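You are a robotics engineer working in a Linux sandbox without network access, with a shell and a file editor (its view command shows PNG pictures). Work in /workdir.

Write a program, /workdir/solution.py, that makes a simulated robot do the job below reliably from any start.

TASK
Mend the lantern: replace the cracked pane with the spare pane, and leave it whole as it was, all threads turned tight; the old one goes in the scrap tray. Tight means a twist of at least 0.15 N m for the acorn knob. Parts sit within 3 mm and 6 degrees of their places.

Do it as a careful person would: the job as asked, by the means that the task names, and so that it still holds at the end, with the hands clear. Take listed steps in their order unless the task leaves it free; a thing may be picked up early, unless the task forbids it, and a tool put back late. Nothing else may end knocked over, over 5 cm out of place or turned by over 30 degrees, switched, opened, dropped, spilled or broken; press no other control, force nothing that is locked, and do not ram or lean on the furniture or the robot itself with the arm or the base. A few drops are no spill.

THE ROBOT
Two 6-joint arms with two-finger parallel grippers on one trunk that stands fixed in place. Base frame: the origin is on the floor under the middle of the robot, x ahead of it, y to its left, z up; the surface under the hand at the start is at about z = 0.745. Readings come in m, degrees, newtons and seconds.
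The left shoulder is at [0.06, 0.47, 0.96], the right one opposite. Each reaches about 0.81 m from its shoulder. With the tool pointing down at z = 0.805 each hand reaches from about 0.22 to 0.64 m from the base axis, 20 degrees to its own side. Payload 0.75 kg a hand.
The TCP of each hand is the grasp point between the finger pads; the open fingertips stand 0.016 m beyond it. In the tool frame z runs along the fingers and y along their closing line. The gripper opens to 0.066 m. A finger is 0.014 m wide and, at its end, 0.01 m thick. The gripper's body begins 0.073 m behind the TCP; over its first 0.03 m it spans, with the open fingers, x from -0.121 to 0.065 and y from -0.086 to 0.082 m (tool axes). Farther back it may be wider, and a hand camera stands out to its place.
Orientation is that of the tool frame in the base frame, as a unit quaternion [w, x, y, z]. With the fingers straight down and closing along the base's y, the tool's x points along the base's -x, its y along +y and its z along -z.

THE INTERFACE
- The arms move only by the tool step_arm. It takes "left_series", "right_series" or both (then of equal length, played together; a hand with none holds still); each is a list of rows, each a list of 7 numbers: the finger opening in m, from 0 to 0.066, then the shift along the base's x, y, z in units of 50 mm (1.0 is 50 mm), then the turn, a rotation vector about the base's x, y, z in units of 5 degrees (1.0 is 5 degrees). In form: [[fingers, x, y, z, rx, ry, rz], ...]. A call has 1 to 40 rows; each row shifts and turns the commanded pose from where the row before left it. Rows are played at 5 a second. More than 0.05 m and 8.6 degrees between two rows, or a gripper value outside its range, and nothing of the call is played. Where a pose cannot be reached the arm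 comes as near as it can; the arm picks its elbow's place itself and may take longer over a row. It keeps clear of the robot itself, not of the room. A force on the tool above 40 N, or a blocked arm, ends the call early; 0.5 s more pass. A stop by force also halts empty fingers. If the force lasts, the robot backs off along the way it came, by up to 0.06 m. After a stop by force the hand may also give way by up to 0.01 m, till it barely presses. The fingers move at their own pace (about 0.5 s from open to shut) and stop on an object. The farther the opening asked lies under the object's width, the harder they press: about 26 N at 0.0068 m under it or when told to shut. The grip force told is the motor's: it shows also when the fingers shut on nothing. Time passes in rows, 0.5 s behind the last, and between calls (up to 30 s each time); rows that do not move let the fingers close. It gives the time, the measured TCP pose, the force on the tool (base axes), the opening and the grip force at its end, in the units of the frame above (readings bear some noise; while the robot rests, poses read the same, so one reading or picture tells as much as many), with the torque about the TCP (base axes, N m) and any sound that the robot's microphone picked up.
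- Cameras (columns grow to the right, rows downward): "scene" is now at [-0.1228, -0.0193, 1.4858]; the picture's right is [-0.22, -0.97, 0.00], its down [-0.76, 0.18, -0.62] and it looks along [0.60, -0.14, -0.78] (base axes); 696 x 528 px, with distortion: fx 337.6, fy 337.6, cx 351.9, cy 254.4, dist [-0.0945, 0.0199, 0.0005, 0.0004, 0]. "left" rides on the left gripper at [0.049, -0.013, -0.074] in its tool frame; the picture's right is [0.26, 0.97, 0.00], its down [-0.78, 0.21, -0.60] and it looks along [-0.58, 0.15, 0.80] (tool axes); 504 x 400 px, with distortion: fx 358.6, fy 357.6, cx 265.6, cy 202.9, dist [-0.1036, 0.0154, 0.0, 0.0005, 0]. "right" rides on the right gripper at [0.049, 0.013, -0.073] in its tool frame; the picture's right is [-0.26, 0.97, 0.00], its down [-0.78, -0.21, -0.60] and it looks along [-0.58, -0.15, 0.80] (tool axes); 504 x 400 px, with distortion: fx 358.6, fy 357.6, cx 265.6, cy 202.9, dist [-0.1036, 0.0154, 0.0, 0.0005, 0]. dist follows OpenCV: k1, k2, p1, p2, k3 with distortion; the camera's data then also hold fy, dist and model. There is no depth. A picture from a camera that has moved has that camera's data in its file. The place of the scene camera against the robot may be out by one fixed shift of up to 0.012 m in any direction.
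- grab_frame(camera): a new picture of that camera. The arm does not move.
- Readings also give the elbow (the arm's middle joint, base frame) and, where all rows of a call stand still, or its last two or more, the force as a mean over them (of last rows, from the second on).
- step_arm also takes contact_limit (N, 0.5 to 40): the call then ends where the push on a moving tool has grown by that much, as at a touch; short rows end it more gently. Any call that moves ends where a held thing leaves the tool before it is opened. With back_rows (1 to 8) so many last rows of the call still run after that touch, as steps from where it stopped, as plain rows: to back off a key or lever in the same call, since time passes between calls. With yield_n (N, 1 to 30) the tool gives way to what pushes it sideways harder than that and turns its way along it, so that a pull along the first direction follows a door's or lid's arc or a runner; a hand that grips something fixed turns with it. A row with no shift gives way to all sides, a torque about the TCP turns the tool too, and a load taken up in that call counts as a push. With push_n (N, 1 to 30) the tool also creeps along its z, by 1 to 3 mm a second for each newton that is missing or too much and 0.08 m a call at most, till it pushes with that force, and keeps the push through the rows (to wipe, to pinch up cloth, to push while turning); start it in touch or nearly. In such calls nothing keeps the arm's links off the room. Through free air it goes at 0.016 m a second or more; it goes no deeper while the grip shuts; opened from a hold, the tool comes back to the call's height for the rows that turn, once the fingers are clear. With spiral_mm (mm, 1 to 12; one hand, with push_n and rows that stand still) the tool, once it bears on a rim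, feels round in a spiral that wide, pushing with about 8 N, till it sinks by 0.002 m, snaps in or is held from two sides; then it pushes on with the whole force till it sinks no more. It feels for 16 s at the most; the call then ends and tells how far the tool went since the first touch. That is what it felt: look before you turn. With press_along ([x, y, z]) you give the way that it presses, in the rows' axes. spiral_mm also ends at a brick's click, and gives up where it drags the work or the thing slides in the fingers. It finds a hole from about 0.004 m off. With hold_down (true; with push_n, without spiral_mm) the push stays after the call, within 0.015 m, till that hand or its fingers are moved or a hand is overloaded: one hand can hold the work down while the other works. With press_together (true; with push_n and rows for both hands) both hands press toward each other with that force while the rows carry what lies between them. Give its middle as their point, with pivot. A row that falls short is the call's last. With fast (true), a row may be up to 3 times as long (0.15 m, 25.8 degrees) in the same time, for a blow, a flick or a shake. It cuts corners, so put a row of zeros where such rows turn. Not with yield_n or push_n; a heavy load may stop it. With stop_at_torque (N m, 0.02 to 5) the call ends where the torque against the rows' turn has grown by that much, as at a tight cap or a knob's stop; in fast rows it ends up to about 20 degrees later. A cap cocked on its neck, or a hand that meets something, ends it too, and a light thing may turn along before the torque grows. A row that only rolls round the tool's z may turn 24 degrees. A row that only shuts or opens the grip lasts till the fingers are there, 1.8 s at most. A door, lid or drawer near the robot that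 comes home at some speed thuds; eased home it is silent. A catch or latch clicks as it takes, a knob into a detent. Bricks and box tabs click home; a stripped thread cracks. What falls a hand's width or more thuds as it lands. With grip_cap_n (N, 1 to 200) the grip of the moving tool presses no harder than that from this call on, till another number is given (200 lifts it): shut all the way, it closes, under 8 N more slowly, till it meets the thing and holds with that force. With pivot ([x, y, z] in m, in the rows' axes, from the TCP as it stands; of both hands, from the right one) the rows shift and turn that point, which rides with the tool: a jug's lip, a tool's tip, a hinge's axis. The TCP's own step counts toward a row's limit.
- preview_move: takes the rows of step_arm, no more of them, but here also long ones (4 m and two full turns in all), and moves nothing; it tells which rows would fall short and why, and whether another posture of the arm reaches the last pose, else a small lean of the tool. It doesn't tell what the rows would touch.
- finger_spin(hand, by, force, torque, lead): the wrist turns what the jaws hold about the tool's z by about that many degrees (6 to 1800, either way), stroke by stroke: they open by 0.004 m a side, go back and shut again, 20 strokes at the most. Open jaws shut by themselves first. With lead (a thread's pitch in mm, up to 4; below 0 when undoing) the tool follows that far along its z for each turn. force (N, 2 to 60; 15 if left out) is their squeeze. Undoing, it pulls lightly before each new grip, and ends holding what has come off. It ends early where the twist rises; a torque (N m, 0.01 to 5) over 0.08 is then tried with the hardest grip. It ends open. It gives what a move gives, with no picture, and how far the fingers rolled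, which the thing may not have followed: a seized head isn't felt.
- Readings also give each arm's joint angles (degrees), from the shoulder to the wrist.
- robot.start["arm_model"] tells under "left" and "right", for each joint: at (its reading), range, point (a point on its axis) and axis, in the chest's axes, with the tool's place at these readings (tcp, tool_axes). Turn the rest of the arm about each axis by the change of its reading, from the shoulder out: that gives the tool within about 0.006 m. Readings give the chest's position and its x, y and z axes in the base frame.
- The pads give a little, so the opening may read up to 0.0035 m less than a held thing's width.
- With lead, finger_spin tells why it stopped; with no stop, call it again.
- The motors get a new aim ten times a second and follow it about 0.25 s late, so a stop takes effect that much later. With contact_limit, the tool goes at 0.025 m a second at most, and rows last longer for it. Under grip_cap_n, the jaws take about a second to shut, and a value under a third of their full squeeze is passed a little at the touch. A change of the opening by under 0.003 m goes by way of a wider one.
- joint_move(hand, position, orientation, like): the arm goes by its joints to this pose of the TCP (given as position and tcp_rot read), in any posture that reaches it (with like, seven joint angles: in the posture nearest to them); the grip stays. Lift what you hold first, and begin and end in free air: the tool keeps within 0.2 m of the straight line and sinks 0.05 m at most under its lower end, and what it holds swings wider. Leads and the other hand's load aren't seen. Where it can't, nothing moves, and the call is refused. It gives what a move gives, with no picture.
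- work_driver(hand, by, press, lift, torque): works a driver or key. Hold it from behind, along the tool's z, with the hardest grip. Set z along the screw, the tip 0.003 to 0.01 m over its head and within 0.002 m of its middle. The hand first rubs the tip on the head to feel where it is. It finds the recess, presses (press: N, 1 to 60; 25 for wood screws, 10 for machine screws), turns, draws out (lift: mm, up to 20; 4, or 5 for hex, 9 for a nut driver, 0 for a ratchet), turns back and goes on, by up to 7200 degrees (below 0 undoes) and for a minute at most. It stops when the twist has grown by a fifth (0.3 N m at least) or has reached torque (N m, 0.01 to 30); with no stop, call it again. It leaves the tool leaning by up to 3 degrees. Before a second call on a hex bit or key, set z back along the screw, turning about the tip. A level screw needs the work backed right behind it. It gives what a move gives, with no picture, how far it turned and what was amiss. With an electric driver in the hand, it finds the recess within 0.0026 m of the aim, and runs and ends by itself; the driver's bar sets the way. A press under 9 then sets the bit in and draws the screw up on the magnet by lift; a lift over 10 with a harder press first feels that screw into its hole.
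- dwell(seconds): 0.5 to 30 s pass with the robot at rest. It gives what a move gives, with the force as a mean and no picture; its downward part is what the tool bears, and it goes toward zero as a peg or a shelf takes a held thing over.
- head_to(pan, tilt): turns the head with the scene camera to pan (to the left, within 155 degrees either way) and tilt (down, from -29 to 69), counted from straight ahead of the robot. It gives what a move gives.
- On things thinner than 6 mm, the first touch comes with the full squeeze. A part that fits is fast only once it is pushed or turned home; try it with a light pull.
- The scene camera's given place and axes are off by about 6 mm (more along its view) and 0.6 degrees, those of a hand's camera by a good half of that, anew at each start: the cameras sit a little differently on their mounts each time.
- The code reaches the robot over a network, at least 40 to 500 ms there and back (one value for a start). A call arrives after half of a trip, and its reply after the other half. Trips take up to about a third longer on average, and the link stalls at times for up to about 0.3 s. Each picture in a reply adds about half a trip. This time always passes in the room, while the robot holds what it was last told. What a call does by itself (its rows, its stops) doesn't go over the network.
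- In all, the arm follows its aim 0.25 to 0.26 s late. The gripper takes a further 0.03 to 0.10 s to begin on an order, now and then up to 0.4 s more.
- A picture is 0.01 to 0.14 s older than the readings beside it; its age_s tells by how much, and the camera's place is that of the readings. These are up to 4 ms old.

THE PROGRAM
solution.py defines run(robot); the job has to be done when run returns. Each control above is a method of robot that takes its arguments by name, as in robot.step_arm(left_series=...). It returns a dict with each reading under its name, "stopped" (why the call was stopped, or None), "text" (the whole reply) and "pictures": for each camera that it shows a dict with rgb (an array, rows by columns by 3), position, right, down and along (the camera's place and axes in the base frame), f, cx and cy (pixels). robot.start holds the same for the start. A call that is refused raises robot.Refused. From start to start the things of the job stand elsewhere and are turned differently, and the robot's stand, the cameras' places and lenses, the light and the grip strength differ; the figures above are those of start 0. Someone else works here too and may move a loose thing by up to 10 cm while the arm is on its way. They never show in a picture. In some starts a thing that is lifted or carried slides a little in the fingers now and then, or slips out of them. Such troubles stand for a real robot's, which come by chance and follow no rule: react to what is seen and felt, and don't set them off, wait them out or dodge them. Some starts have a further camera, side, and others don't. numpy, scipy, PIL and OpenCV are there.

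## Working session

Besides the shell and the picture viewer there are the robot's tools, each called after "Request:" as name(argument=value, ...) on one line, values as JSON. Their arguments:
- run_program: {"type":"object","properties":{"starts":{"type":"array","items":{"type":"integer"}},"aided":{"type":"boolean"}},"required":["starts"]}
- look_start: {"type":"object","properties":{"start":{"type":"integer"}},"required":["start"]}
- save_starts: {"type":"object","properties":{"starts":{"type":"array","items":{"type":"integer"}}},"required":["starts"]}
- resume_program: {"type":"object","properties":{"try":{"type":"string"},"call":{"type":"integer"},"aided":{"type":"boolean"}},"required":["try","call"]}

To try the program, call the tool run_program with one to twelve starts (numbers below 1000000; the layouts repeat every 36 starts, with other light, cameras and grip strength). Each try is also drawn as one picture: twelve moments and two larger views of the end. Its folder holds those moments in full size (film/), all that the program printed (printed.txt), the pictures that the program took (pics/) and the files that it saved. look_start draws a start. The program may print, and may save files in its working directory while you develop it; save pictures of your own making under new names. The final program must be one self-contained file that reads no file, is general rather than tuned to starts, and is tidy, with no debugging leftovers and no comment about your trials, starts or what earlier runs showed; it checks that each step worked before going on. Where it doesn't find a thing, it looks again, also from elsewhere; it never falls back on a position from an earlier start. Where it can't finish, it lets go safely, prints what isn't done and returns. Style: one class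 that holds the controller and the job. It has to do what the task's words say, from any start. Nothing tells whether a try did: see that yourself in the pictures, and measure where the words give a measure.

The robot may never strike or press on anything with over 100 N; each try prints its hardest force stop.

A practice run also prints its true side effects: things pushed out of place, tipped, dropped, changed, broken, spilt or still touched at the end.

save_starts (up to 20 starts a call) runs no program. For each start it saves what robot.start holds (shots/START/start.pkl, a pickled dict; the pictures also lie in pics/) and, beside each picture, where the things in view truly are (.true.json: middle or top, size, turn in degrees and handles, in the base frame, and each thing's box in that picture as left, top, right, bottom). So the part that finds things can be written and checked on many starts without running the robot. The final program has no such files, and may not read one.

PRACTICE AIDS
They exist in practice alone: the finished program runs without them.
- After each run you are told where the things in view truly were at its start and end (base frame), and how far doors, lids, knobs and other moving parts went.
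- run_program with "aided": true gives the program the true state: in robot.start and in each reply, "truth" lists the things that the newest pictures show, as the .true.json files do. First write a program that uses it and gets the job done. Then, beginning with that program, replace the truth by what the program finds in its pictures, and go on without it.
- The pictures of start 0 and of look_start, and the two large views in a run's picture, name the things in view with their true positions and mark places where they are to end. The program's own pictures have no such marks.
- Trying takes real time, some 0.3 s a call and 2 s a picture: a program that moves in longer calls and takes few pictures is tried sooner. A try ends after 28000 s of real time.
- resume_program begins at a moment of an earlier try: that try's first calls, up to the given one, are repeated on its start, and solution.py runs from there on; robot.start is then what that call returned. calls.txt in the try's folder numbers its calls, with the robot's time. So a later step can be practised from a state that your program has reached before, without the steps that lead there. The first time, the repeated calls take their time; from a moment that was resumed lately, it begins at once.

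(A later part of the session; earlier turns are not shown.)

```bash
cd /workdir; sed -n 1,400p dev/cls.py
```

```text
class Setback(Exception):
    """A step did not work; it is worth a new look and another try."""


class LanternMender:
    """Drives both arms and their cameras, and mends the lantern with them."""

    def __init__(self, robot):
        self.robot = robot
        self.arms = {}
        chest = pose(robot.start["chest position"], square(np.transpose(robot.start["chest axes"])))
        for hand in HANDS:
            model = robot.start["arm_model"][hand]
            self.arms[hand] = SimpleNamespace(
                at=np.radians(model["at"])[JOINTS], limits=np.radians(model["range"])[JOINTS] + LIMIT_MARGINS,
                points=apply(chest, np.array(model["point"])[JOINTS]), axes=unit(np.array(model["axis"])[JOINTS]) @ chest[:3, :3].T,
                tool=chest @ pose(model["tcp"], square(np.transpose(model["tool_axes"]))),
                offsets=np.zeros(6), base=np.zeros(3), mount=nominal_mount(hand), mount_quality=0.0, gain=np.ones(3),
                slack=np.zeros(6), opening=OPEN, load=None, hold=None)
        self.read(robot.start)
        for arm in self.arms.values():
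            arm.aim = arm.q
        self.sightings, self.placings, self.board_views, self.drags, self.undone = [], [], [], [], []
        self.lantern = self.home = self.tray = self.spare = self.knob = self.roof = None
        self.roof_on, self.knob_on, self.spare_racked, self.pane_moved = True, True, True, False
        self.swings = (-50, 25)

    # Moving the arms

    def read(self, reply):
        """Takes the readings of a reply."""
        for hand, arm in self.arms.items():
            w, x, y, z = reply[hand + "_tcp_rot"]
            told = pose(reply[hand + "_position"], Rotation.from_quat([x, y, z, w]).as_matrix())
            arm.q = inverse(arm, told, np.radians(reply[hand + "_joint angles"])[JOINTS])
            arm.width = reply[hand + "_grip_width"]
            arm.force = np.array(reply[hand + "_ft_force"])
            arm.twist = np.array(reply[hand + "_ft_torque"]) @ told[:3, 2]
        return reply

    def where(self, hand, q=None):
        """The calibrated pose of the tool."""
        arm = self.arms[hand]
        return shift(*arm.base) @ forward(arm, (arm.q if q is None else q) + arm.offsets)[0]

    def to_wrist(self, hand, T):
        arm = self.arms[hand]
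        return T[:3, 3] - WRIST * T[:3, 2] - arm.base - arm.points[1]

    def stretch(self, hand, T):
        """How far the wrist is from the shoulder with the tool at T."""
        return np.linalg.norm(self.to_wrist(hand, T))

    def reach(self, hand, places):
        return np.linalg.norm(places[..., :2, 3] - self.arms[hand].points[1][:2], axis=-1)

    def nearer(self, place):
        return min(HANDS, key=lambda hand: self.reach(hand, place))

    def facing(self, hand, point):
        """The azimuth of the tool over a point at which the wrist is not rolled."""
        return heading(self.arms[hand].points[1][:2] - np.asarray(point)[:2])

    def joints_for(self, hand, target, seed):
        arm = self.arms[hand]
        excess = max(self.stretch(hand, target) - FULL_STRETCH, 0) * unit(self.to_wrist(hand, target))
        return inverse(arm, shift(*(-arm.base - excess)) @ target, seed + arm.offsets) - arm.offsets

    def sag(self, hand, q):
        """How far the joints hang under their aim."""
        return SAG * forward(self.arms[hand], q)[1][2]

    def play(self, hand, aims, rest=1, most=8.5, **options):
        """Sends joint aims as rows. Tells whether a torque stop that was asked for ended them."""
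        arm = self.arms[hand]
        poses = [forward(arm, q)[0] for q in (arm.aim, *aims)]
        rows = []
        for before, after in zip(poses, poses[1:]):
            step = gap(after, before) / np.r_[[0.05] * 3, [np.radians(5)] * 3]
            parts = int(np.ceil(max(np.linalg.norm(step[:3]) / 0.98, np.linalg.norm(step[3:]) * 5 / most, 1e-3)))
            rows += [[float(arm.opening), *map(float, step / parts)]] * parts
        rows += [[float(arm.opening), 0, 0, 0, 0, 0, 0]] * rest
        for first in range(0, len(rows), 40):
            reply = self.read(self.robot.step_arm(**{hand + "_series": rows[first:first + 40]}, **options))
            if reply["stopped"] or "out of reach" in reply["text"]:
                arm.aim, arm.slack = arm.q, np.zeros(6)
                if "torque grew" in str(reply["stopped"]):
                    return True
                raise Setback(reply["stopped"] or "the arm fell short of its aim")
        arm.aim = aims[-1] if len(aims) else arm.aim
        return False

    def path(self, hand, targets, speed=0.025, spin=7.0):
        """The joint angles along straight lines through the targets, or None. At a joint's limit the tool leans instead."""
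        arm = self.arms[hand]
        here, path = self.where(hand), [arm.q]
        low, high = np.minimum(arm.limits[:, 0], arm.q - 0.01), np.maximum(arm.limits[:, 1], arm.q + 0.01)
        for target in targets:
            step = gap(target, here)
            count = int(np.ceil(max(np.linalg.norm(step[:3]) / speed, np.degrees(np.linalg.norm(step[3:])) / spin, 1e-3)))
            for i in range(1, count + 1):
                T = nudge(here, step * i / count)
                if step[0] < 0 and min(T[0, 3], apply(T, (0, 0, -WRIST))[0] + 0.05) < TRUNK_X:
                    return None
                q = self.joints_for(hand, T, path[-1])
                if (q < low).any() or (q > high).any():
                    T = forward(arm, q)[0]
                    fit = least_squares(lambda q: gap(T, forward(arm, q)[0]) / [0.1, 0.1, 0.1, 5, 5, 5], path[-1], bounds=(low - 1e-6, high + 1e-6))
                    q = fit.x
                    if np.linalg.norm(fit.fun) > 0.1:
                        return None
                if abs(q - path[-1]).max() > 0.8:
                    return None
                path.append(q)
            here = target
        return path

    def can_reach(self, hand, target):
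        """Whether the arm can travel to the target with no joint at its limit there."""
        path, limits = self.path(hand, self.route(hand, target)), self.arms[hand].limits
        return path is not None and abs(path[-1][:, None] - limits).min() > 0.005

    def move(self, hand, *targets, **pace):
        """Goes through the targets, leading each joint by its sag and its friction."""
        arm = self.arms[hand]
        path = self.path(hand, targets, **pace)
        if path is None:
            raise Setback("the arm cannot go that way")
        slack, aims = arm.slack, []
        bias = arm.aim - arm.q - slack - self.sag(hand, arm.q)
        for before, q in zip(path, path[1:]):
            slack = np.clip(slack + q - before, -SLACK, SLACK)
            aims.append(q + slack + self.sag(hand, q) + bias)
        self.play(hand, aims)
        arm.slack = np.clip(path[-1] + slack - arm.q, -SLACK, SLACK)

    def route(self, hand, target, height=None):
        """Up, across and down to the target."""
        height = height or CLEAR_Z[self.arms[hand].load]
        return [shift(z=max(height - T[2, 3], 0)) @ T for T in (self.where(hand), target)] + [target]

    def travel(self, hand, target, height=None, opening=None):
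        """Goes to the target over the top of everything. Empty fingers take the opening once they are up."""
        arm, above = self.arms[hand], self.route(hand, target, height)[0]
        if opening is not None and arm.load is None:
            if opening > arm.opening and above[2, 3] > self.where(hand)[2, 3] + 0.02:
                self.move(hand, above)
            arm.opening = opening
        if self.path(hand, self.route(hand, target, height)) is None:
            self.move(hand, above)
            self.spin(hand, 0)
        self.move(hand, *self.route(hand, target, height))

    def park(self, hand):
        """Takes the hand out of the way, to its own side."""
        point = (0.3, 0.33 if hand == "left" else -0.33, 1.04)
        self.travel(hand, tool_pose(point, self.facing(hand, point)), opening=OPEN)

    def sync(self, hand):
        """Gives the arm an aim that is known exactly, a little above where it is."""
        arm = self.arms[hand]
        T = shift(z=0.02) @ forward(arm, arm.q)[0]
        q = inverse(arm, T, arm.q)
        x, y, z, w = Rotation.from_matrix(T[:3, :3]).as_quat()
        self.read(self.robot.joint_move(hand=hand, position=T[:3, 3].tolist(), orientation=[w, x, y, z], like=np.degrees(np.insert(q, 2, 0)).tolist()))
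        arm.aim, arm.slack = q, np.zeros(6)

    def spin(self, hand, angle, speed=16.0, **options):
        """Rolls the last joint to an angle."""
        arm = self.arms[hand]
        end = np.r_[arm.aim[:5], np.radians(angle)]
        count = int(np.ceil(np.degrees(abs(end[5] - arm.aim[5])) / speed + 1e-6))
        return self.play(hand, np.linspace(arm.aim, end, count + 1)[1:], most=23, **options)

    def bear(self, hand, force):
        """Aims the soft joints so that the hand presses straight down with this force and no other."""
        arm = self.arms[hand]
        arm.slack = np.zeros(6)
        aim = arm.q + self.sag(hand, arm.q) - force * forward(arm, arm.q)[1][2] / STIFFNESS
        self.play(hand, np.linspace(arm.aim, aim, 3)[1:], rest=2)

    def touch_down(self, hand, force=5.0):
        """Lets the hand sink till it rests on something."""
        for _ in range(8):
            before = self.where(hand)[2, 3]
            self.bear(hand, force)
            if before - self.where(hand)[2, 3] < 0.0005:
                if self.arms[hand].force[2] > 2.5:
                    break
                force += 2
        self.bear(hand, 0)

    def edge(self, hand, error, weights, lever):
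        """One small step against an error, made mostly with the joints that stick least."""
        arm = self.arms[hand]
        jacobian = forward(arm, arm.q + arm.offsets)[1]
        jacobian[:3] += np.cross(jacobian[3:].T, lever).T
        misses = weights @ error
        effort = np.diag(1 / np.radians([5, 0.4, 5, 0.8, 5, 5]))
        step = 0.7 * np.linalg.lstsq(np.r_[weights @ jacobian, effort], np.r_[misses * (abs(misses) > 0.9), np.zeros(6)], rcond=None)[0]
        slack, wanted = np.clip(arm.slack + step * [0, 0.5, 0, 0, 0, 0], -SLACK, SLACK), arm.q + step
        self.play(hand, [arm.aim + step + slack - arm.slack])
        arm.slack = np.clip(wanted + slack - arm.q, -SLACK, SLACK)

    def align(self, hand, target, hold, limits, tries=12, only_down=False, may_touch=False):
        """Brings a frame that rides with the tool to the target, within limits in mm and degrees along the target's heading."""
        weights = np.kron(np.eye(2), turn(z=-heading(target[:, 0]))[:3, :3]) / (np.array(limits) * MM_DEG)[:, None]
        for _ in range(tries):
            tool = self.where(hand)
            here = tool @ inv(hold)
            error = gap(target, here)
            error[2] = min(error[2], 0) if only_down else error[2]
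            if abs(weights @ error).max() < 1:
                return
            if np.linalg.norm(error[:3]) > 0.012 or np.linalg.norm(error[3:]) > 0.05:
                self.move(hand, target @ hold)
            else:
                self.edge(hand, error, weights, here[:3, 3] - tool[:3, 3])
            if abs(self.arms[hand].force[2] + 8 * (self.arms[hand].load == "lantern")) > 20:
                self.bear(hand, 0)
                if may_touch:
                    return
                raise Setback("the hand meets something on its way")

    def settle(self, hand, target, across=0.7, height=1.5, angle=0.8, tries=12):
        self.align(hand, target, np.eye(4), [across, across, height, angle, angle, angle], tries)

    def grip(self, hand, opening, rest=2, **options):
        self.arms[hand].opening = opening
        self.play(hand, [], rest=rest, **options)

    def pinch(self, hand, name, force=200):
        """Shuts the fingers and checks by their width that the part is between them."""
        self.grip(hand, 0.0, grip_cap_n=force)
        if not WIDTHS[name][0] < self.arms[hand].width < WIDTHS[name][1]:
            raise Setback(f"the fingers did not close on the {name}")

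    def take(self, hand, name, place):
        """Grips the part that stands at this place, to carry it."""
        self.pinch(hand, name)
        self.arms[hand].load, self.arms[hand].hold = name, inv(place) @ self.where(hand)
        if name == "roof":
            self.roof_on, self.roof = False, place
        self.knob_on &= name != "knob"

    def holds(self, hand):
        arm = self.arms[hand]
        return arm.load is not None and arm.width > 0.5 * WIDTHS[arm.load][0]

    def carried(self, hand):
        """The pose of the part in the hand."""
        return self.where(hand) @ inv(self.arms[hand].hold)

    def release(self, hand):
        arm = self.arms[hand]
        arm.load = None
        self.grip(hand, min(arm.width + (0.022 if arm.width > 0.01 else 0.014), OPEN), rest=3)

    def set_down(self, hand, place):
        """Lowers the part in the hand till it rests at this place, and lets go."""
        for rise, tries in ((0.011, 2), (0.004, 5)):
            self.align(hand, shift(z=rise) @ place @ self.arms[hand].hold, np.eye(4), [1.7, 1.7, 2, 1.2, 1.2, 1.2], tries, may_touch=True)
        self.touch_down(hand)
        self.release(hand)

    def back_off(self, hand, height=0.05):
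        self.move(hand, shift(z=height) @ self.where(hand), speed=0.015)

    def draw_back(self, hand, distance):
        self.move(hand, self.where(hand) @ shift(z=-distance), speed=0.007)

    def clearance(self, tool):
        """The least distance of the hand at this pose from the lantern, the spare and what stands round the board."""
        x, y = self.lantern[:2, 3]
        columns = [[x, y, 0.077, 0.135], [x, y, 0.035, 0.17]] if self.roof_on else [[x, y, 0.065, 0.11], [x, y, 0.01, 0.17]]
        if self.spare_racked:
            columns += [[*apply(self.spare, (along, 0, 0))[:2], 0.012, 0.092] for along in (-0.025, 0, 0.025)]
        columns = np.vstack([columns, np.c_[self.beyond, np.tile([0, 0.056], (len(self.beyond), 1))]])
        balls = apply(tool, HAND_BALLS[:, :3])[:, None]
        aside, above = np.linalg.norm(balls[..., :2] - columns[:, :2], axis=2) - columns[:, 2], balls[..., 2] - BOARD_Z - columns[:, 3]
        return (np.hypot(aside.clip(0), above.clip(0)) - HAND_BALLS[:, 3:]).min()

    def handiest(self, hand, tools, then=None):
        """Of several tool poses, the one with room round the hand and an easy posture, also after a further turn if one is given."""
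        def cost(tool):
            q = self.joints_for(hand, tool, self.arms[hand].q)
            cramped = max(0.025 - self.clearance(tool), 0) + max(self.stretch(hand, tool) - 0.575, 0)
            return 30 * cramped + 0.1 * abs(q[5]) + 0.1 * abs(q[3]) + 5 * max(0.5 - q[4], 0) + 5 * max(abs(q[5]) - 2.7, 0) + max(abs(q[3]) - 1.6, 0)

        ranked = sorted(tools, key=cost if then is None else lambda tool: cost(tool) + cost(tool @ then))
        return next((tool for tool in ranked if self.can_reach(hand, tool)), ranked[0])

    # Looking

    def look(self, camera):
        """A picture with its camera's pose. Open fingers in it calibrate a hand camera's mount."""
        picture = self.robot.grab_frame(camera=camera)["pictures"][camera]
        view = SimpleNamespace(rgb=np.asarray(picture["rgb"]), focal=np.array([picture["f"], picture.get("fy", picture["f"])]),
                               centre=np.array([picture["cx"], picture["cy"]]), dist=np.array(picture.get("dist", np.zeros(5)), float))
        if camera in HANDS:
            arm = self.arms[camera]
            view.rgb = np.clip(view.rgb * arm.gain + 0.5, 0, 255).astype(np.uint8)
            if arm.mount_quality < 0.9 and arm.width > 0.06 and self.home is None:
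                mount, quality = fit_mount(view, camera, arm.width)
                if quality > max(arm.mount_quality, 0.6):
                    arm.mount, arm.mount_quality = mount, quality
            view.hand, view.q = camera, arm.q
            view.pose = self.where(camera) @ arm.mount
        else:
            view.pose = pose(picture["position"], square(np.transpose([picture[key] for key in ("right", "down", "along")])))
        return view

    def balance(self, view, roof):
        """Lessens the colour cast of a hand's camera, by the white dots of the roof."""
        colours = sample(view.rgb, project(view, apply(inv(view.pose) @ roof, DOTS))[None])[0] + 1
        white = np.median(colours[colours[:, 1] > 0.82 * colours[:, 1].max()], axis=0)
        self.arms[view.hand].gain *= np.clip(WHITE * white[1] / white, 0.8, 1.25) ** 0.5

    def viewpoint(self, hand, point, distance, swing, lean, floor):
        """The tool pose from which the hand's camera sees the point; it leans more where the arm is too short."""
        mount, sight = self.arms[hand].mount, PAST_PANE if self.arms[hand].load == "pane" else BETWEEN_FINGERS
        for lean in np.arange(lean, 61, 3):
            T = tool_pose((0, 0, 0), self.facing(hand, point) + swing, lean)
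            ray = (T @ mount)[:3, :3] @ unit(sight)
            T[:3, 3] = point - apply(T @ mount, distance * unit(sight))
            T[:3, 3] += max(floor - T[2, 3], 0) / ray[2] * ray
            if self.stretch(hand, T) < EASY_STRETCH:
                break
        return T

    def look_at(self, hand, point, distance, swing=0.0, lean=0.0):
        """Looks at a point with a hand's camera, from as near the asked side as the arm can."""
        for share in (1.0, 0.75, 0.5, 0.25, 0.0):
            target = self.viewpoint(hand, np.asarray(point), distance, share * swing, share * lean, CLEAR_Z[self.arms[hand].load])
            if self.can_reach(hand, target):
                break
        self.travel(hand, target, opening=OPEN)
        return self.look(hand)

    def find(self, spot, hands):
        """Looks over the board from one place after another till spot finds its thing; None if it never does."""
        for hand in hands:
            side = 1 if hand == "left" else -1
            for x, y, swing in ((0.45, 0.12, 0), (0.45, -0.05, 0), (0.33, 0.2, 30), (0.45, 0.28, 30), (0.33, 0.02, -20), (0.52, 0.1, -35)):
                found = spot(self.look_at(hand, (x, y * side, BOARD_Z + 0.03), 0.42, swing * side))
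                if found is not None:
                    break
            self.park(hand)
            if found is not None:
                return found
        return None

    def spot_roof(self, view):
        roof = find_roof(view, lambda T: tilt(T) < (25 if self.roof is None else 85) and -0.14 < T[2, 3] - BOARD_Z < 0.08)
        return None if roof is None else view.pose @ roof

    def see_roof(self, hand, guess):
        """The roof as the hand's camera sees it now: by its dots, near the guess or anywhere, or else by its outline."""
        view = self.look(hand)
        for looseness in (0.02, 0.07, None):
            roof = track_roof(view, guess, looseness) if looseness else self.spot_roof(view)
            if roof is not None:
                return roof
        roof, quality = fit_solids([view], ROOF, guess, [4, 4, 8, 0.5, 0.5, 0.1])
        if quality < 0.35:
            raise Setback("the roof is not where it was")
        return roof

    def spot_frame(self, view):
        near = np.arange(-0.14, 0.141, 0.007)
        places = grid(self.lantern[0, 3] + near, self.lantern[1, 3] + near, BOARD_Z, heading(self.lantern[:, 0]) + np.arange(-45, 46, 9))
        guess, _ = search_solids([view], FRAME[4:7], places)
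        frame, quality = fit_solids([view], FRAME, guess, [6, 6, 1, 0.5, 0.5, 6])
        return upright(frame, (0, 0, 0.1)) if quality > 0.5 else None

    def see_frame(self, views, solids=FRAME, blockers=()):
        frame, quality = fit_solids(views, solids, self.lantern, [3, 3, 1, 0.5, 0.5, 3], blockers)
        if quality < 0.45:
            raise Setback("the frame is not where it was")
        return frame

    def spot_tray(self, view):
        places = grid(np.arange(0.22, 0.66, 0.012), np.arange(-0.46, 0.24, 0.012), BOARD_Z, range(0, 180, 15))
        guess, score = search_solids([view], TRAY, places[apart(places, self.lantern) > 0.11], tray_likeness)
        tray, quality = max((fit_solids([view], TRAY, guess @ turn(z=yaw), [8, 8, 1, 0.3, 0.3, 6]) for yaw in (0, 90)), key=lambda fit: fit[1])
        return upright(tray, (0, 0, 0)) if score > 0.3 and quality > 0.45 else None

    def spot_spare(self, view):
        places = grid(np.arange(0.26, 0.7, 0.008), np.arange(-0.42, 0.28, 0.008), BOARD_Z + 0.046, range(-135, -44, 15))
        guess, score = search_solids([view], RACKED_PANE, places[apart(places, self.lantern) > 0.09])
        spare, quality = fit_solids([view], RACKED_PANE, guess, [8, 8, 1, 2, 1, 6])
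        return spare if score > 0.25 and quality > 0.45 else None

    def see_knob(self, views, guesses):
        """The knob's pose, from the guess that suits the views best; None where it is not seen."""
        middle, seen = apply(guesses[0], KNOB_MIDDLE), []
        for view in views:
            near = [polygon for polygon in patches(brass_mask(view.rgb)) if np.linalg.norm(under(view, polygon, middle[2]) - middle) < 0.03]
            seen += [(view, max(near, key=cv2.contourArea))] if near else []
        if not seen:
```

```bash
cd /workdir; sed -n 400,780p dev/cls.py
```

```text
        if not seen:
            return None
        score, knob = max((match_patches(seen, KNOB[0], guess) for guess in guesses), key=lambda fit: fit[0])
        return pose(fit_solids(views, KNOB, knob, [2, 2, 1, 1, 1, 0.1])[0][:3, 3], knob[:3, :3]) if score > 0.55 else None

    def study_knob(self, hand, place):
        """Looks from several sides at what may be the knob, to tell whether it stands or lies."""
        views = [self.look_at(hand, (*place[:2, 3], BOARD_Z), 0.25, swing) for swing in (-40, 40, 0)]
        return self.see_knob(views, [shift(*place[:2, 3], z) @ T for z in (BOARD_Z, TABLE_Z) for T in KNOB_POSTURES])

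    def spot_knob(self, view):
        others = [(LANTERN[0], self.lantern)] + ([] if self.roof_on or self.roof is None else [(ROOF[0], self.roof)])
        fits = [max((match_patches([(view, polygon)], KNOB[0], shift(z=BOARD_Z) @ T) for T in KNOB_POSTURES[::2]), key=lambda fit: fit[0])
                for polygon in patches(brass_mask(view.rgb))]
        for score, place in sorted(fits, key=lambda fit: -fit[0]):
            behind = any(hidden(apply(inv(T), view.pose[:3, 3]), apply(inv(T) @ place, [KNOB_MIDDLE]), body)[0] for body, T in others)
            within_reach = place[0, 3] > TRUNK_X + 0.07 and self.reach(view.hand, place) < 0.7
            knob = self.study_knob(view.hand, place) if score > 0.48 and within_reach and not behind else None
            if knob is not None:
                return knob
        return None

    def knob_on_rod(self):
        """Tells by a look from the side whether the knob is on top of the lantern."""
        hand = self.nearer(self.lantern)
        view = self.look_at(hand, apply(self.lantern, (0, 0, 0.14)), 0.22, 0, 35)
        self.park(hand)
        roof = self.spot_roof(view)
        points = apply(inv(view.pose) @ (self.lantern if roof is None else roof), KNOB[0].points * 0.3 + (0, 0, 0.178))
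        return sample(brass_mask(view.rgb), project(view, points)[None]).mean() > 0.4

    def find_lantern(self):
        """Finds the roof by its dots, and the frame by its outline where the roof is off."""
        fixed = (self.spot_roof(self.look(camera)) for camera in ("scene", "side") if camera in self.robot.start["pictures"])
        roof = next((roof for roof in fixed if roof is not None), None) if self.lantern is None else None
        roof = self.find(self.spot_roof, HANDS) if roof is None else roof
        if roof is None:
            raise Setback("the roof was not found")
        self.roof_on = self.roof is None or (abs(roof[2, 3] - BOARD_Z) < 0.007 and tilt(roof) < 5)
        if self.roof_on:
            self.lantern = upright(roof, ROOF_MIDDLE)
            return
        self.roof = roof
        frame = self.lantern if self.roof_in_way() else self.find(self.spot_frame, HANDS[::-1])
        if frame is None:
            raise Setback("the lantern was not found")
        self.lantern = frame

    def calibrate(self):
        """Fits each arm's joint offsets so that all views of the roof agree. Gives each view's misfit."""
        middle = shift(*ROOF_MIDDLE)

        def placed(x):
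            return [shift(*step[:2]) @ T @ turn(z=step[2]) for T, step in zip(self.placings, x[18:].reshape(-1, 3))]

        def misfit(x):
            errors, places, faults = [], placed(x), dict(zip(HANDS, x[:18].reshape(2, 9)))
            for view, roof, placing in self.sightings:
                arm, fault = self.arms[view.hand], faults[view.hand]
                seen = shift(*fault[6:]) @ forward(arm, view.q + fault[:6])[0] @ arm.mount @ roof
                errors.append(gap(seen @ middle, places[placing] @ middle) / np.r_[[0.0005] * 3, [0.003] * 3])
            return np.r_[np.ravel(errors), 0.7 * x[:18] / spread, x[18:] / np.tile([1, 1, 100], len(places))]

        spread = np.tile(np.r_[np.radians([1, 0.7, 0.7, 2.5, 2.5, 2.5]), [0.003] * 3], 2)
        first = np.concatenate([np.r_[arm.offsets, arm.base] for arm in self.arms.values()] + [np.zeros(3 * len(self.placings))])
        fit = least_squares(misfit, first, x_scale=[1e-3] * 18 + [1e-3, 1e-3, 0.1] * len(self.placings), loss="soft_l1", f_scale=2, max_nfev=25)
        misfits = abs(fit.fun[:6 * len(self.sightings)]).reshape(-1, 6).max(1)
        for arm, fault in zip(self.arms.values(), fit.x[:18].reshape(2, 9)):
            arm.offsets, arm.base = fault[:6], fault[6:]
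        self.placings = placed(fit.x)
        return misfits

    def study_lantern(self, viewpoints):
        """Looks at the roof from several sides with both hands, and calibrates the arms on it."""
        earlier = len(self.sightings)
        for hand in HANDS:
            for distance, swing, lean in viewpoints:
                view = self.look_at(hand, apply(self.lantern, ROOF_MIDDLE), distance, swing, lean)
                roof = self.spot_roof(view)
                if roof is not None:
                    self.sightings.append((view, inv(view.pose) @ roof, len(self.placings)))
                    self.lantern = upright(roof, ROOF_MIDDLE)
                    self.balance(view, roof)
            self.park(hand)
        self.placings.append(self.lantern)
        hands = [view.hand for view, _, _ in self.sightings[earlier:]]
        if min(map(hands.count, HANDS)) < len(viewpoints) - 2 or self.calibrate()[earlier:].max() > 8:
            del self.sightings[earlier:], self.placings[-1]
            self.calibrate()
            raise Setback("the views of the lantern do not agree")
        self.lantern = self.placings[-1]

    def survey_board(self):
        """Finds the tray and the spare pane, and maps the free part of the board."""
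        for hand, y in (("left", 0.18), ("right", -0.16)):
            self.board_views += [self.look_at(hand, (x, y, BOARD_Z), 0.45, swing) for x, swing in ((0.42, 30 * np.sign(y)), (0.47, 0))]
            self.park(hand)
        for name, spot in (("tray", self.spot_tray), ("spare", self.spot_spare))[:1 + self.spare_racked]:
            found = spot(self.board_views[-1])
            found = self.find(spot, HANDS[::-1]) if found is None else found
            if found is not None:
                setattr(self, name, found)
            elif getattr(self, name) is None:
                raise Setback(f"the {name} was not found")
        views = [view for view, _, _ in self.sightings] + self.board_views
        for view in views:
            view.pose = self.where(view.hand, view.q) @ self.arms[view.hand].mount
        self.cells, self.room, self.beyond = map_board(views, self.lantern, self.tray)

    # The whole lantern

    def survey(self):
        for hand in HANDS:
            self.sync(hand)
            self.park(hand)
        self.find_lantern()
        self.study_lantern([(0.3, 0, 15), (0.24, 40, 10), (0.22, 0, 0), (0.24, -40, 10), (0.2, 0, 35), (0.17, 0, 15)])
        self.survey_board()

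    def work_place(self):
        """A free place and a heading at which both hands can work on the lantern."""
        left, right = self.reach("left", self.cells) - 0.545, self.reach("right", self.cells) - 0.635
        strain = np.maximum(left, right).clip(-0.015) + 10 * (left - 0.012).clip(0) + 10 * (right - 0.065).clip(0)
        squeeze = self.cells[:, 1, 3] + 0.21 - self.cells[self.room > 0.01, 1, 3].max()
        distance = apart(self.cells, self.lantern)
        cost = strain + 2 * (0.085 - self.room).clip(0) + 5 * (0.075 - self.room).clip(0) + 2 * squeeze.clip(0) + 0.05 * distance
        askew = wrap(self.facing("right", self.lantern[:3, 3]) + 3 - heading(self.lantern[:, 0]))
        if cost[distance.argmin()] < cost.min() + 0.025 and abs(askew) < 10:
            return self.lantern
        place = self.cells[cost.argmin()]
        return place @ turn(z=self.facing("right", place[:3, 3]) + 3)

    def approach_roof(self, hand, roof, hold, height=1.8):
        """Brings the open hand to its hold on the roof or the knob, following the roof if it has moved."""
        self.travel(hand, roof @ shift(z=0.05) @ hold, opening=0.05)
        for _ in range(4):
            seen = self.see_roof(hand, roof)
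            moved, roof = apart(seen @ shift(*ROOF_MIDDLE), roof @ shift(*ROOF_MIDDLE)), level(seen, ROOF_MIDDLE)
            if moved > 0.02:
                break
            if moved < 0.006:
                self.settle(hand, roof @ shift(z=0.025) @ hold, 2, 4, 2, tries=3)
                seen = level(self.see_roof(hand, roof), ROOF_MIDDLE)
                if apart(seen @ shift(*ROOF_MIDDLE), roof @ shift(*ROOF_MIDDLE)) > 0.006:
                    break
                self.settle(hand, seen @ hold, 0.9, height, 1, tries=8)
                return seen
            self.move(hand, roof @ shift(z=0.05) @ hold)
        raise Setback("the roof has moved")

    def stand_lantern(self, hand, seen):
        """Stands the held lantern upright where its foot is seen, and lets go."""
        self.lantern = upright(seen, (0, 0, 0))
        self.settle(hand, shift(z=-0.001) @ self.lantern @ inv(seen) @ self.where(hand), 2, 2, 1.5, tries=4)
        self.release(hand)

    def carry_lantern(self, place):
        """Moves the lantern by its knob, so low that the board can share its weight."""
        if apart(self.lantern, place) < 0.01 and abs(wrap(heading(place[:, 0]) - heading(self.lantern[:, 0]))) < 5:
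            return
        waist, lift = (0, 0, KNOB_SEAT + KNOB_WAIST), shift(z=0.012)

        def awkwardness(choice):
            hand, hold = choice
            tools = [lift @ T @ hold for T in (self.lantern, place)]
            swing = max(abs(wrap(heading(T[:, 0]) - self.facing(hand, T[:3, 3]))) for T in tools)
            return tilt(hold @ turn(x=180)) + 0.05 * swing + 2000 * max(*(self.stretch(hand, T) - 0.58 for T in tools), 0) + 3 * (hand == "right")

        hand, hold = min(((hand, tool_pose(waist, azimuth, lean)) for hand in HANDS for azimuth in range(0, 360, 10) for lean in range(0, 36, 5)), key=awkwardness)
        arm = self.arms[hand]
        self.take(hand, "lantern", self.approach_roof(hand, self.lantern, hold, 2.5))
        self.home = self.lantern if self.home is None else self.home
        self.settle(hand, lift @ self.lantern @ arm.hold, 3.5, 4, 1.6, tries=2)
        halfway = nudge(self.lantern, gap(place, self.lantern) / 2)
        halfway[:3, 3] = self.cells[(self.room.clip(0, 0.075) - 0.3 * apart(self.cells, halfway)).argmax(), :3, 3]
        self.move(hand, lift @ halfway @ arm.hold, lift @ place @ arm.hold, speed=0.012, spin=4)
        self.stand_lantern(hand, self.see_roof(hand, self.carried(hand)))
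        self.back_off(hand)
        seen = self.see_roof(hand, self.lantern)
        self.lantern = upright(seen, ROOF_MIDDLE)
        self.park(hand)
        if tilt(seen) > 4 or apart(self.lantern, place) > 0.018:
            raise Setback("the lantern does not stand where it was to go")

    def bring_lantern(self):
        self.carry_lantern(self.work_place())
        self.study_lantern([(0.24, 30, 10), (0.2, -20, 20), (0.17, 0, 15)])
        self.home = self.lantern if self.home is None else self.home

    def return_lantern(self):
        """Puts the lantern back where it stood, or as near to that as the tray allows."""
        near = np.arange(-0.1, 0.101, 0.005)
        places = grid(self.home[0, 3] + near, self.home[1, 3] + near, BOARD_Z, [heading(self.home[:, 0])])
        aside = np.linalg.norm((abs(apply(inv(self.tray), places[:, :3, 3])[:, :2]) - TRAY_HALF).clip(0), axis=1)
        self.carry_lantern(places[(apart(places, self.home) + 10 * (0.074 - aside).clip(0)).argmin()])

    # The knob

    def knob_pose(self, rise):
        """The left tool's pose on the lantern's axis, with the knob this far above its seat."""
        return tool_pose(apply(self.lantern, (0, 0, KNOB_SEAT + KNOB_WAIST + rise)), heading(self.where("left")[:, 0]))

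    def follow_lantern(self):
        """Updates the lantern's place from the left hand's camera. Gives its height over the board and how far it has turned."""
        seen = self.see_roof("left", self.lantern)
        turned = abs(wrap(heading(seen[:, 0]) - heading(self.lantern[:, 0])))
        self.lantern = upright(seen, (0, 0, KNOB_SEAT))
        return seen[2, 3] - BOARD_Z, turned

    def approach_knob(self):
        waist = apply(self.lantern, (0, 0, KNOB_SEAT + KNOB_WAIST))
        hold = inv(self.lantern) @ tool_pose(waist, self.facing("left", waist))
        self.lantern = upright(self.approach_roof("left", self.lantern, hold, 4), ROOF_MIDDLE)

    def regrip_knob(self, angle, rise, force=20):
        self.grip("left", 0.045)
        self.spin("left", angle)
        self.settle("left", self.knob_pose(rise), 1, 2.5, 1.2, tries=8)
        self.pinch("left", "lantern", force)

    def stroke(self, angle, press, **options):
        """Turns the gripped knob, pressing down so that the lantern stays put. Tells whether the thread held against it."""
        self.bear("left", press)
        stopped = self.spin("left", angle, **options)
        if not stopped:
            self.drags.append(abs(self.arms["left"].twist))
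            self.bear("left", 0)
        return self.follow_lantern()[1] > 12 or stopped

    def knob_holds(self):
        """A light pull on the gripped knob: tells whether the lantern comes with it."""
        grasp = self.where("left")
        self.settle("left", shift(z=0.011) @ grasp, 1.7, 3, 1.6, tries=6)
        if self.follow_lantern()[0] < 0.003:
            return False
        self.settle("left", grasp, 1.7, 1.5, 1.6, tries=4)
        self.bear("left", 0)
        self.follow_lantern()
        return True

    def lift_knob(self):
        """Takes the gripped knob off the rod if two pulls show that it is free. Tells whether it was."""
        if self.knob_holds() or self.knob_holds():
            return False
        self.take("left", "knob", self.where("left") @ inv(tool_pose((0, 0, KNOB_WAIST), 0)))
        self.back_off("left", 0.02)
        self.spin("left", 0)
        return True

    def unscrew_knob(self):
        self.approach_knob()
        for press in (14, 20, 26):
            self.regrip_knob(-160, 0, 200)
            if not self.stroke(-120, press, speed=6):
                break
        for number in range(16):
            self.regrip_knob(-160, min(0.0009 * number, 0.006))
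            self.stroke(160, 8)
            if number >= 6 and self.lift_knob():
                return
        raise Setback("the knob does not come off")

    def free_spots(self, hand):
        """Free places on the board, with how far each lies within reach of this hand and the left one, and its room."""
        margin = np.min([0.55 - self.reach("left", self.cells), 0.58 - self.reach(hand, self.cells), apart(self.cells, self.lantern) - 0.165], axis=0)
        usable = np.nonzero((margin > min(-0.02, margin[self.room > 0.02].max() - 0.06)) & (self.room > 0.02))[0][::3]
        return self.cells[usable], margin[usable], self.room[usable]

    def parking_spots(self, hand="left"):
        """Two free places, for the knob and for the roof."""
        cells, margin, room = self.free_spots(hand)
        knob, roof = np.minimum(margin, room - 0.035), np.minimum(margin + 0.005, room - 0.055)
        if self.knob is not None:
            return self.knob, cells[np.minimum(roof, apart(cells, self.knob) - 0.115).argmax()]
        both = np.minimum(np.minimum.outer(knob, roof), apart(cells[:, None], cells) - 0.115)
        i, j = np.unravel_index((both + 0.1 * np.add.outer(knob, roof)).argmax(), both.shape)
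        return cells[i], cells[j]

    def knob_grasp(self, hand, knob, leans):
        """A grasp that leans no more than reach and room ask for. On a lying knob it leans toward the tip if it can, so as to stand it up."""
        if tilt(knob) < 45:
            waist = apply(knob, (0, 0, KNOB_WAIST))
            choices = [[tool_pose(waist, self.facing(hand, waist) + swing, lean) for swing in range(-135, 136, 15)] for lean in leans]
        else:
            ways = [zip((180, 0), KNOB_LEANS)]
            ways += [[(about, lean) for about in (skew, -skew, 180 + skew, 180 - skew)] for skew in (0, 15, 30, 45) for lean in leans]
            choices = [[tool_pose(apply(knob, KNOB_MIDDLE), heading(knob[:, 2]) + about, lean) @ shift(-0.003, 0, -0.01) for about, lean in way] for way in ways]
        grasps = [self.handiest(hand, tools) for tools in choices]
        merits = [(self.stretch(hand, T) < FULL_STRETCH and self.can_reach(hand, T)) + min(self.clearance(T), 0.005) for T in grasps]
        return grasps[np.argmax(merits - 0.0012 * np.arange(len(grasps)))]

    def take_knob(self, hand, leans):
        """Grips the loose knob and lifts it. Only views from well above it correct its place."""
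        arm, hold = self.arms[hand], inv(self.knob) @ self.knob_grasp(hand, self.knob, leans)
        self.travel(hand, self.knob @ hold @ shift(z=-0.045), opening=0.05)
        for distance in (0.025, 0.0):
            view = self.look(hand)
            knob = self.see_knob([view], [turn(z=yaw) @ self.knob for yaw in ((0,) if tilt(self.knob) < 45 else (0, -7, 7, -14, 14))])
            steep = view.pose[2, 2] < -0.55
            if knob is None or apart(knob, self.knob) > (0.015 if steep else 0.03):
                raise Setback("the knob has moved")
            self.knob = knob if steep else self.knob
            self.settle(hand, self.knob @ hold @ shift(z=-distance), 0.7 + 40 * distance, 1.5 + 60 * distance)
        self.take(hand, "knob", self.knob)
        arm.hold = arm.hold @ shift(y=apply(inv(arm.hold), KNOB_MIDDLE)[1])
        self.knob = None
        self.back_off(hand, 0.012)
        self.draw_back(hand, 0.03)

    def put_knob(self, hand):
        """Puts the held knob on a free spot: upright if the hand can lean far enough, else on its side and ready for a leaning grasp."""
        hold, spots = self.arms[hand].hold, [self.parking_spots(hand)[0]]
        needed = np.degrees(np.arctan2(-hold[2, 0], -hold[2, 2]))
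        if abs(needed) > 10:
            cells, margin, room = self.free_spots(hand)
            spots += list(cells[(margin > -0.01) & (room > 0.035)][::7])
        lean = later = np.clip(needed, *KNOB_LEANS)
        if abs(needed - lean) > 25 or abs(hold[2, 1]) > 0.35:
            lean, later = needed - 92 * np.sign(needed), KNOB_LEANS[int(needed < 0)]
        points = [apply(spot, (0, 0, KNOB_WAIST)) for spot in spots]
        tools = [tool_pose(point, self.facing(hand, point) + swing, lean) for point in points for swing in range(-135, 136, 15)]
        place = self.handiest(hand, tools, turn(y=lean - later)) @ inv(hold)
        place[2, 3] += BOARD_Z - apply(place, KNOB[0].points)[:, 2].min()
        self.travel(hand, shift(z=0.025) @ place @ hold)
        self.set_down(hand, place)
        self.back_off(hand, 0.04)
        self.knob = self.study_knob(hand, place)
        self.park(hand)

    def stand_knob(self):
        """Sees to it that the knob stands upright where the left hand can take it from straight above."""
        for number in range(5):
            if self.knob is None:
                raise Setback("the knob was not found")
            handy = self.reach("left", self.knob) < EASY_STRETCH and apart(self.knob, self.lantern) > 0.14
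            if tilt(self.knob) < 45 and (handy or number):
                return
            hand = self.nearer(self.knob)
            self.take_knob(hand, (0, 15, 30, 45))
            self.put_knob(hand)
        raise Setback("the knob does not stand up")

    def remove_knob(self):
        if self.knob_on:
            if apart(self.lantern, self.placings[-1]) > 0.04:
                self.bring_lantern()
            self.unscrew_knob()
            self.put_knob("left")
        self.stand_knob()

    def start_knob(self):
        """Sets the knob on the rod and turns it in till a light pull shows that the thread has taken."""
        hand, arm = "left", self.arms["left"]
        self.travel(hand, tool_pose(apply(self.lantern, (0, 0, KNOB_SEAT + KNOB_WAIST + 0.035)), self.facing(hand, self.lantern[:3, 3])))
        for aside in ((0, 0), (0, 0), (1.3, 0), (-1.3, 0), (0, 1.3), (0, -1.3)):
            self.settle(hand, self.knob_pose(0.024), 2, 3, 2, tries=3)
            self.spin(hand, 160)
            self.follow_lantern()
            seat = pose(apply(self.lantern, (0, 0, KNOB_SEAT))) @ turn(z=heading(self.carried(hand)[:, 0]))
            seat[:3, 3] += self.where(hand)[:3, :2] @ aside / 1000
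            for rise, tries in ((0.016, 12), (0.012, 4), (0.009, 3)):
                self.align(hand, shift(z=rise) @ seat, arm.hold, [0.5, 0.5, 1.5, 1, 1, 3], tries)
            self.touch_down(hand, 4)
            arm.load, self.knob_on = None, True
            self.stroke(-160, 6, speed=10)
            if self.knob_holds() or self.knob_holds():
                return
            arm.load, self.knob_on = "knob", False
        raise Setback("the knob does not take its thread")

    def tighten_knob(self):
        """Winds the wrist up against the seated knob till the twist, less the friction, is well above tight."""
        hand, arm = "left", self.arms["left"]
        for press in (16, 22, 28):
            self.regrip_knob(0, 0, 200)
            self.bear(hand, press)
            twists = []
            for _ in range(30):
                self.spin(hand, np.degrees(arm.aim[5]) - 1.5)
                twists.append(-arm.twist - np.median(self.drags))
                if len(twists) > 2 and np.mean(twists[-3:]) > 1.45 * TIGHT:
```

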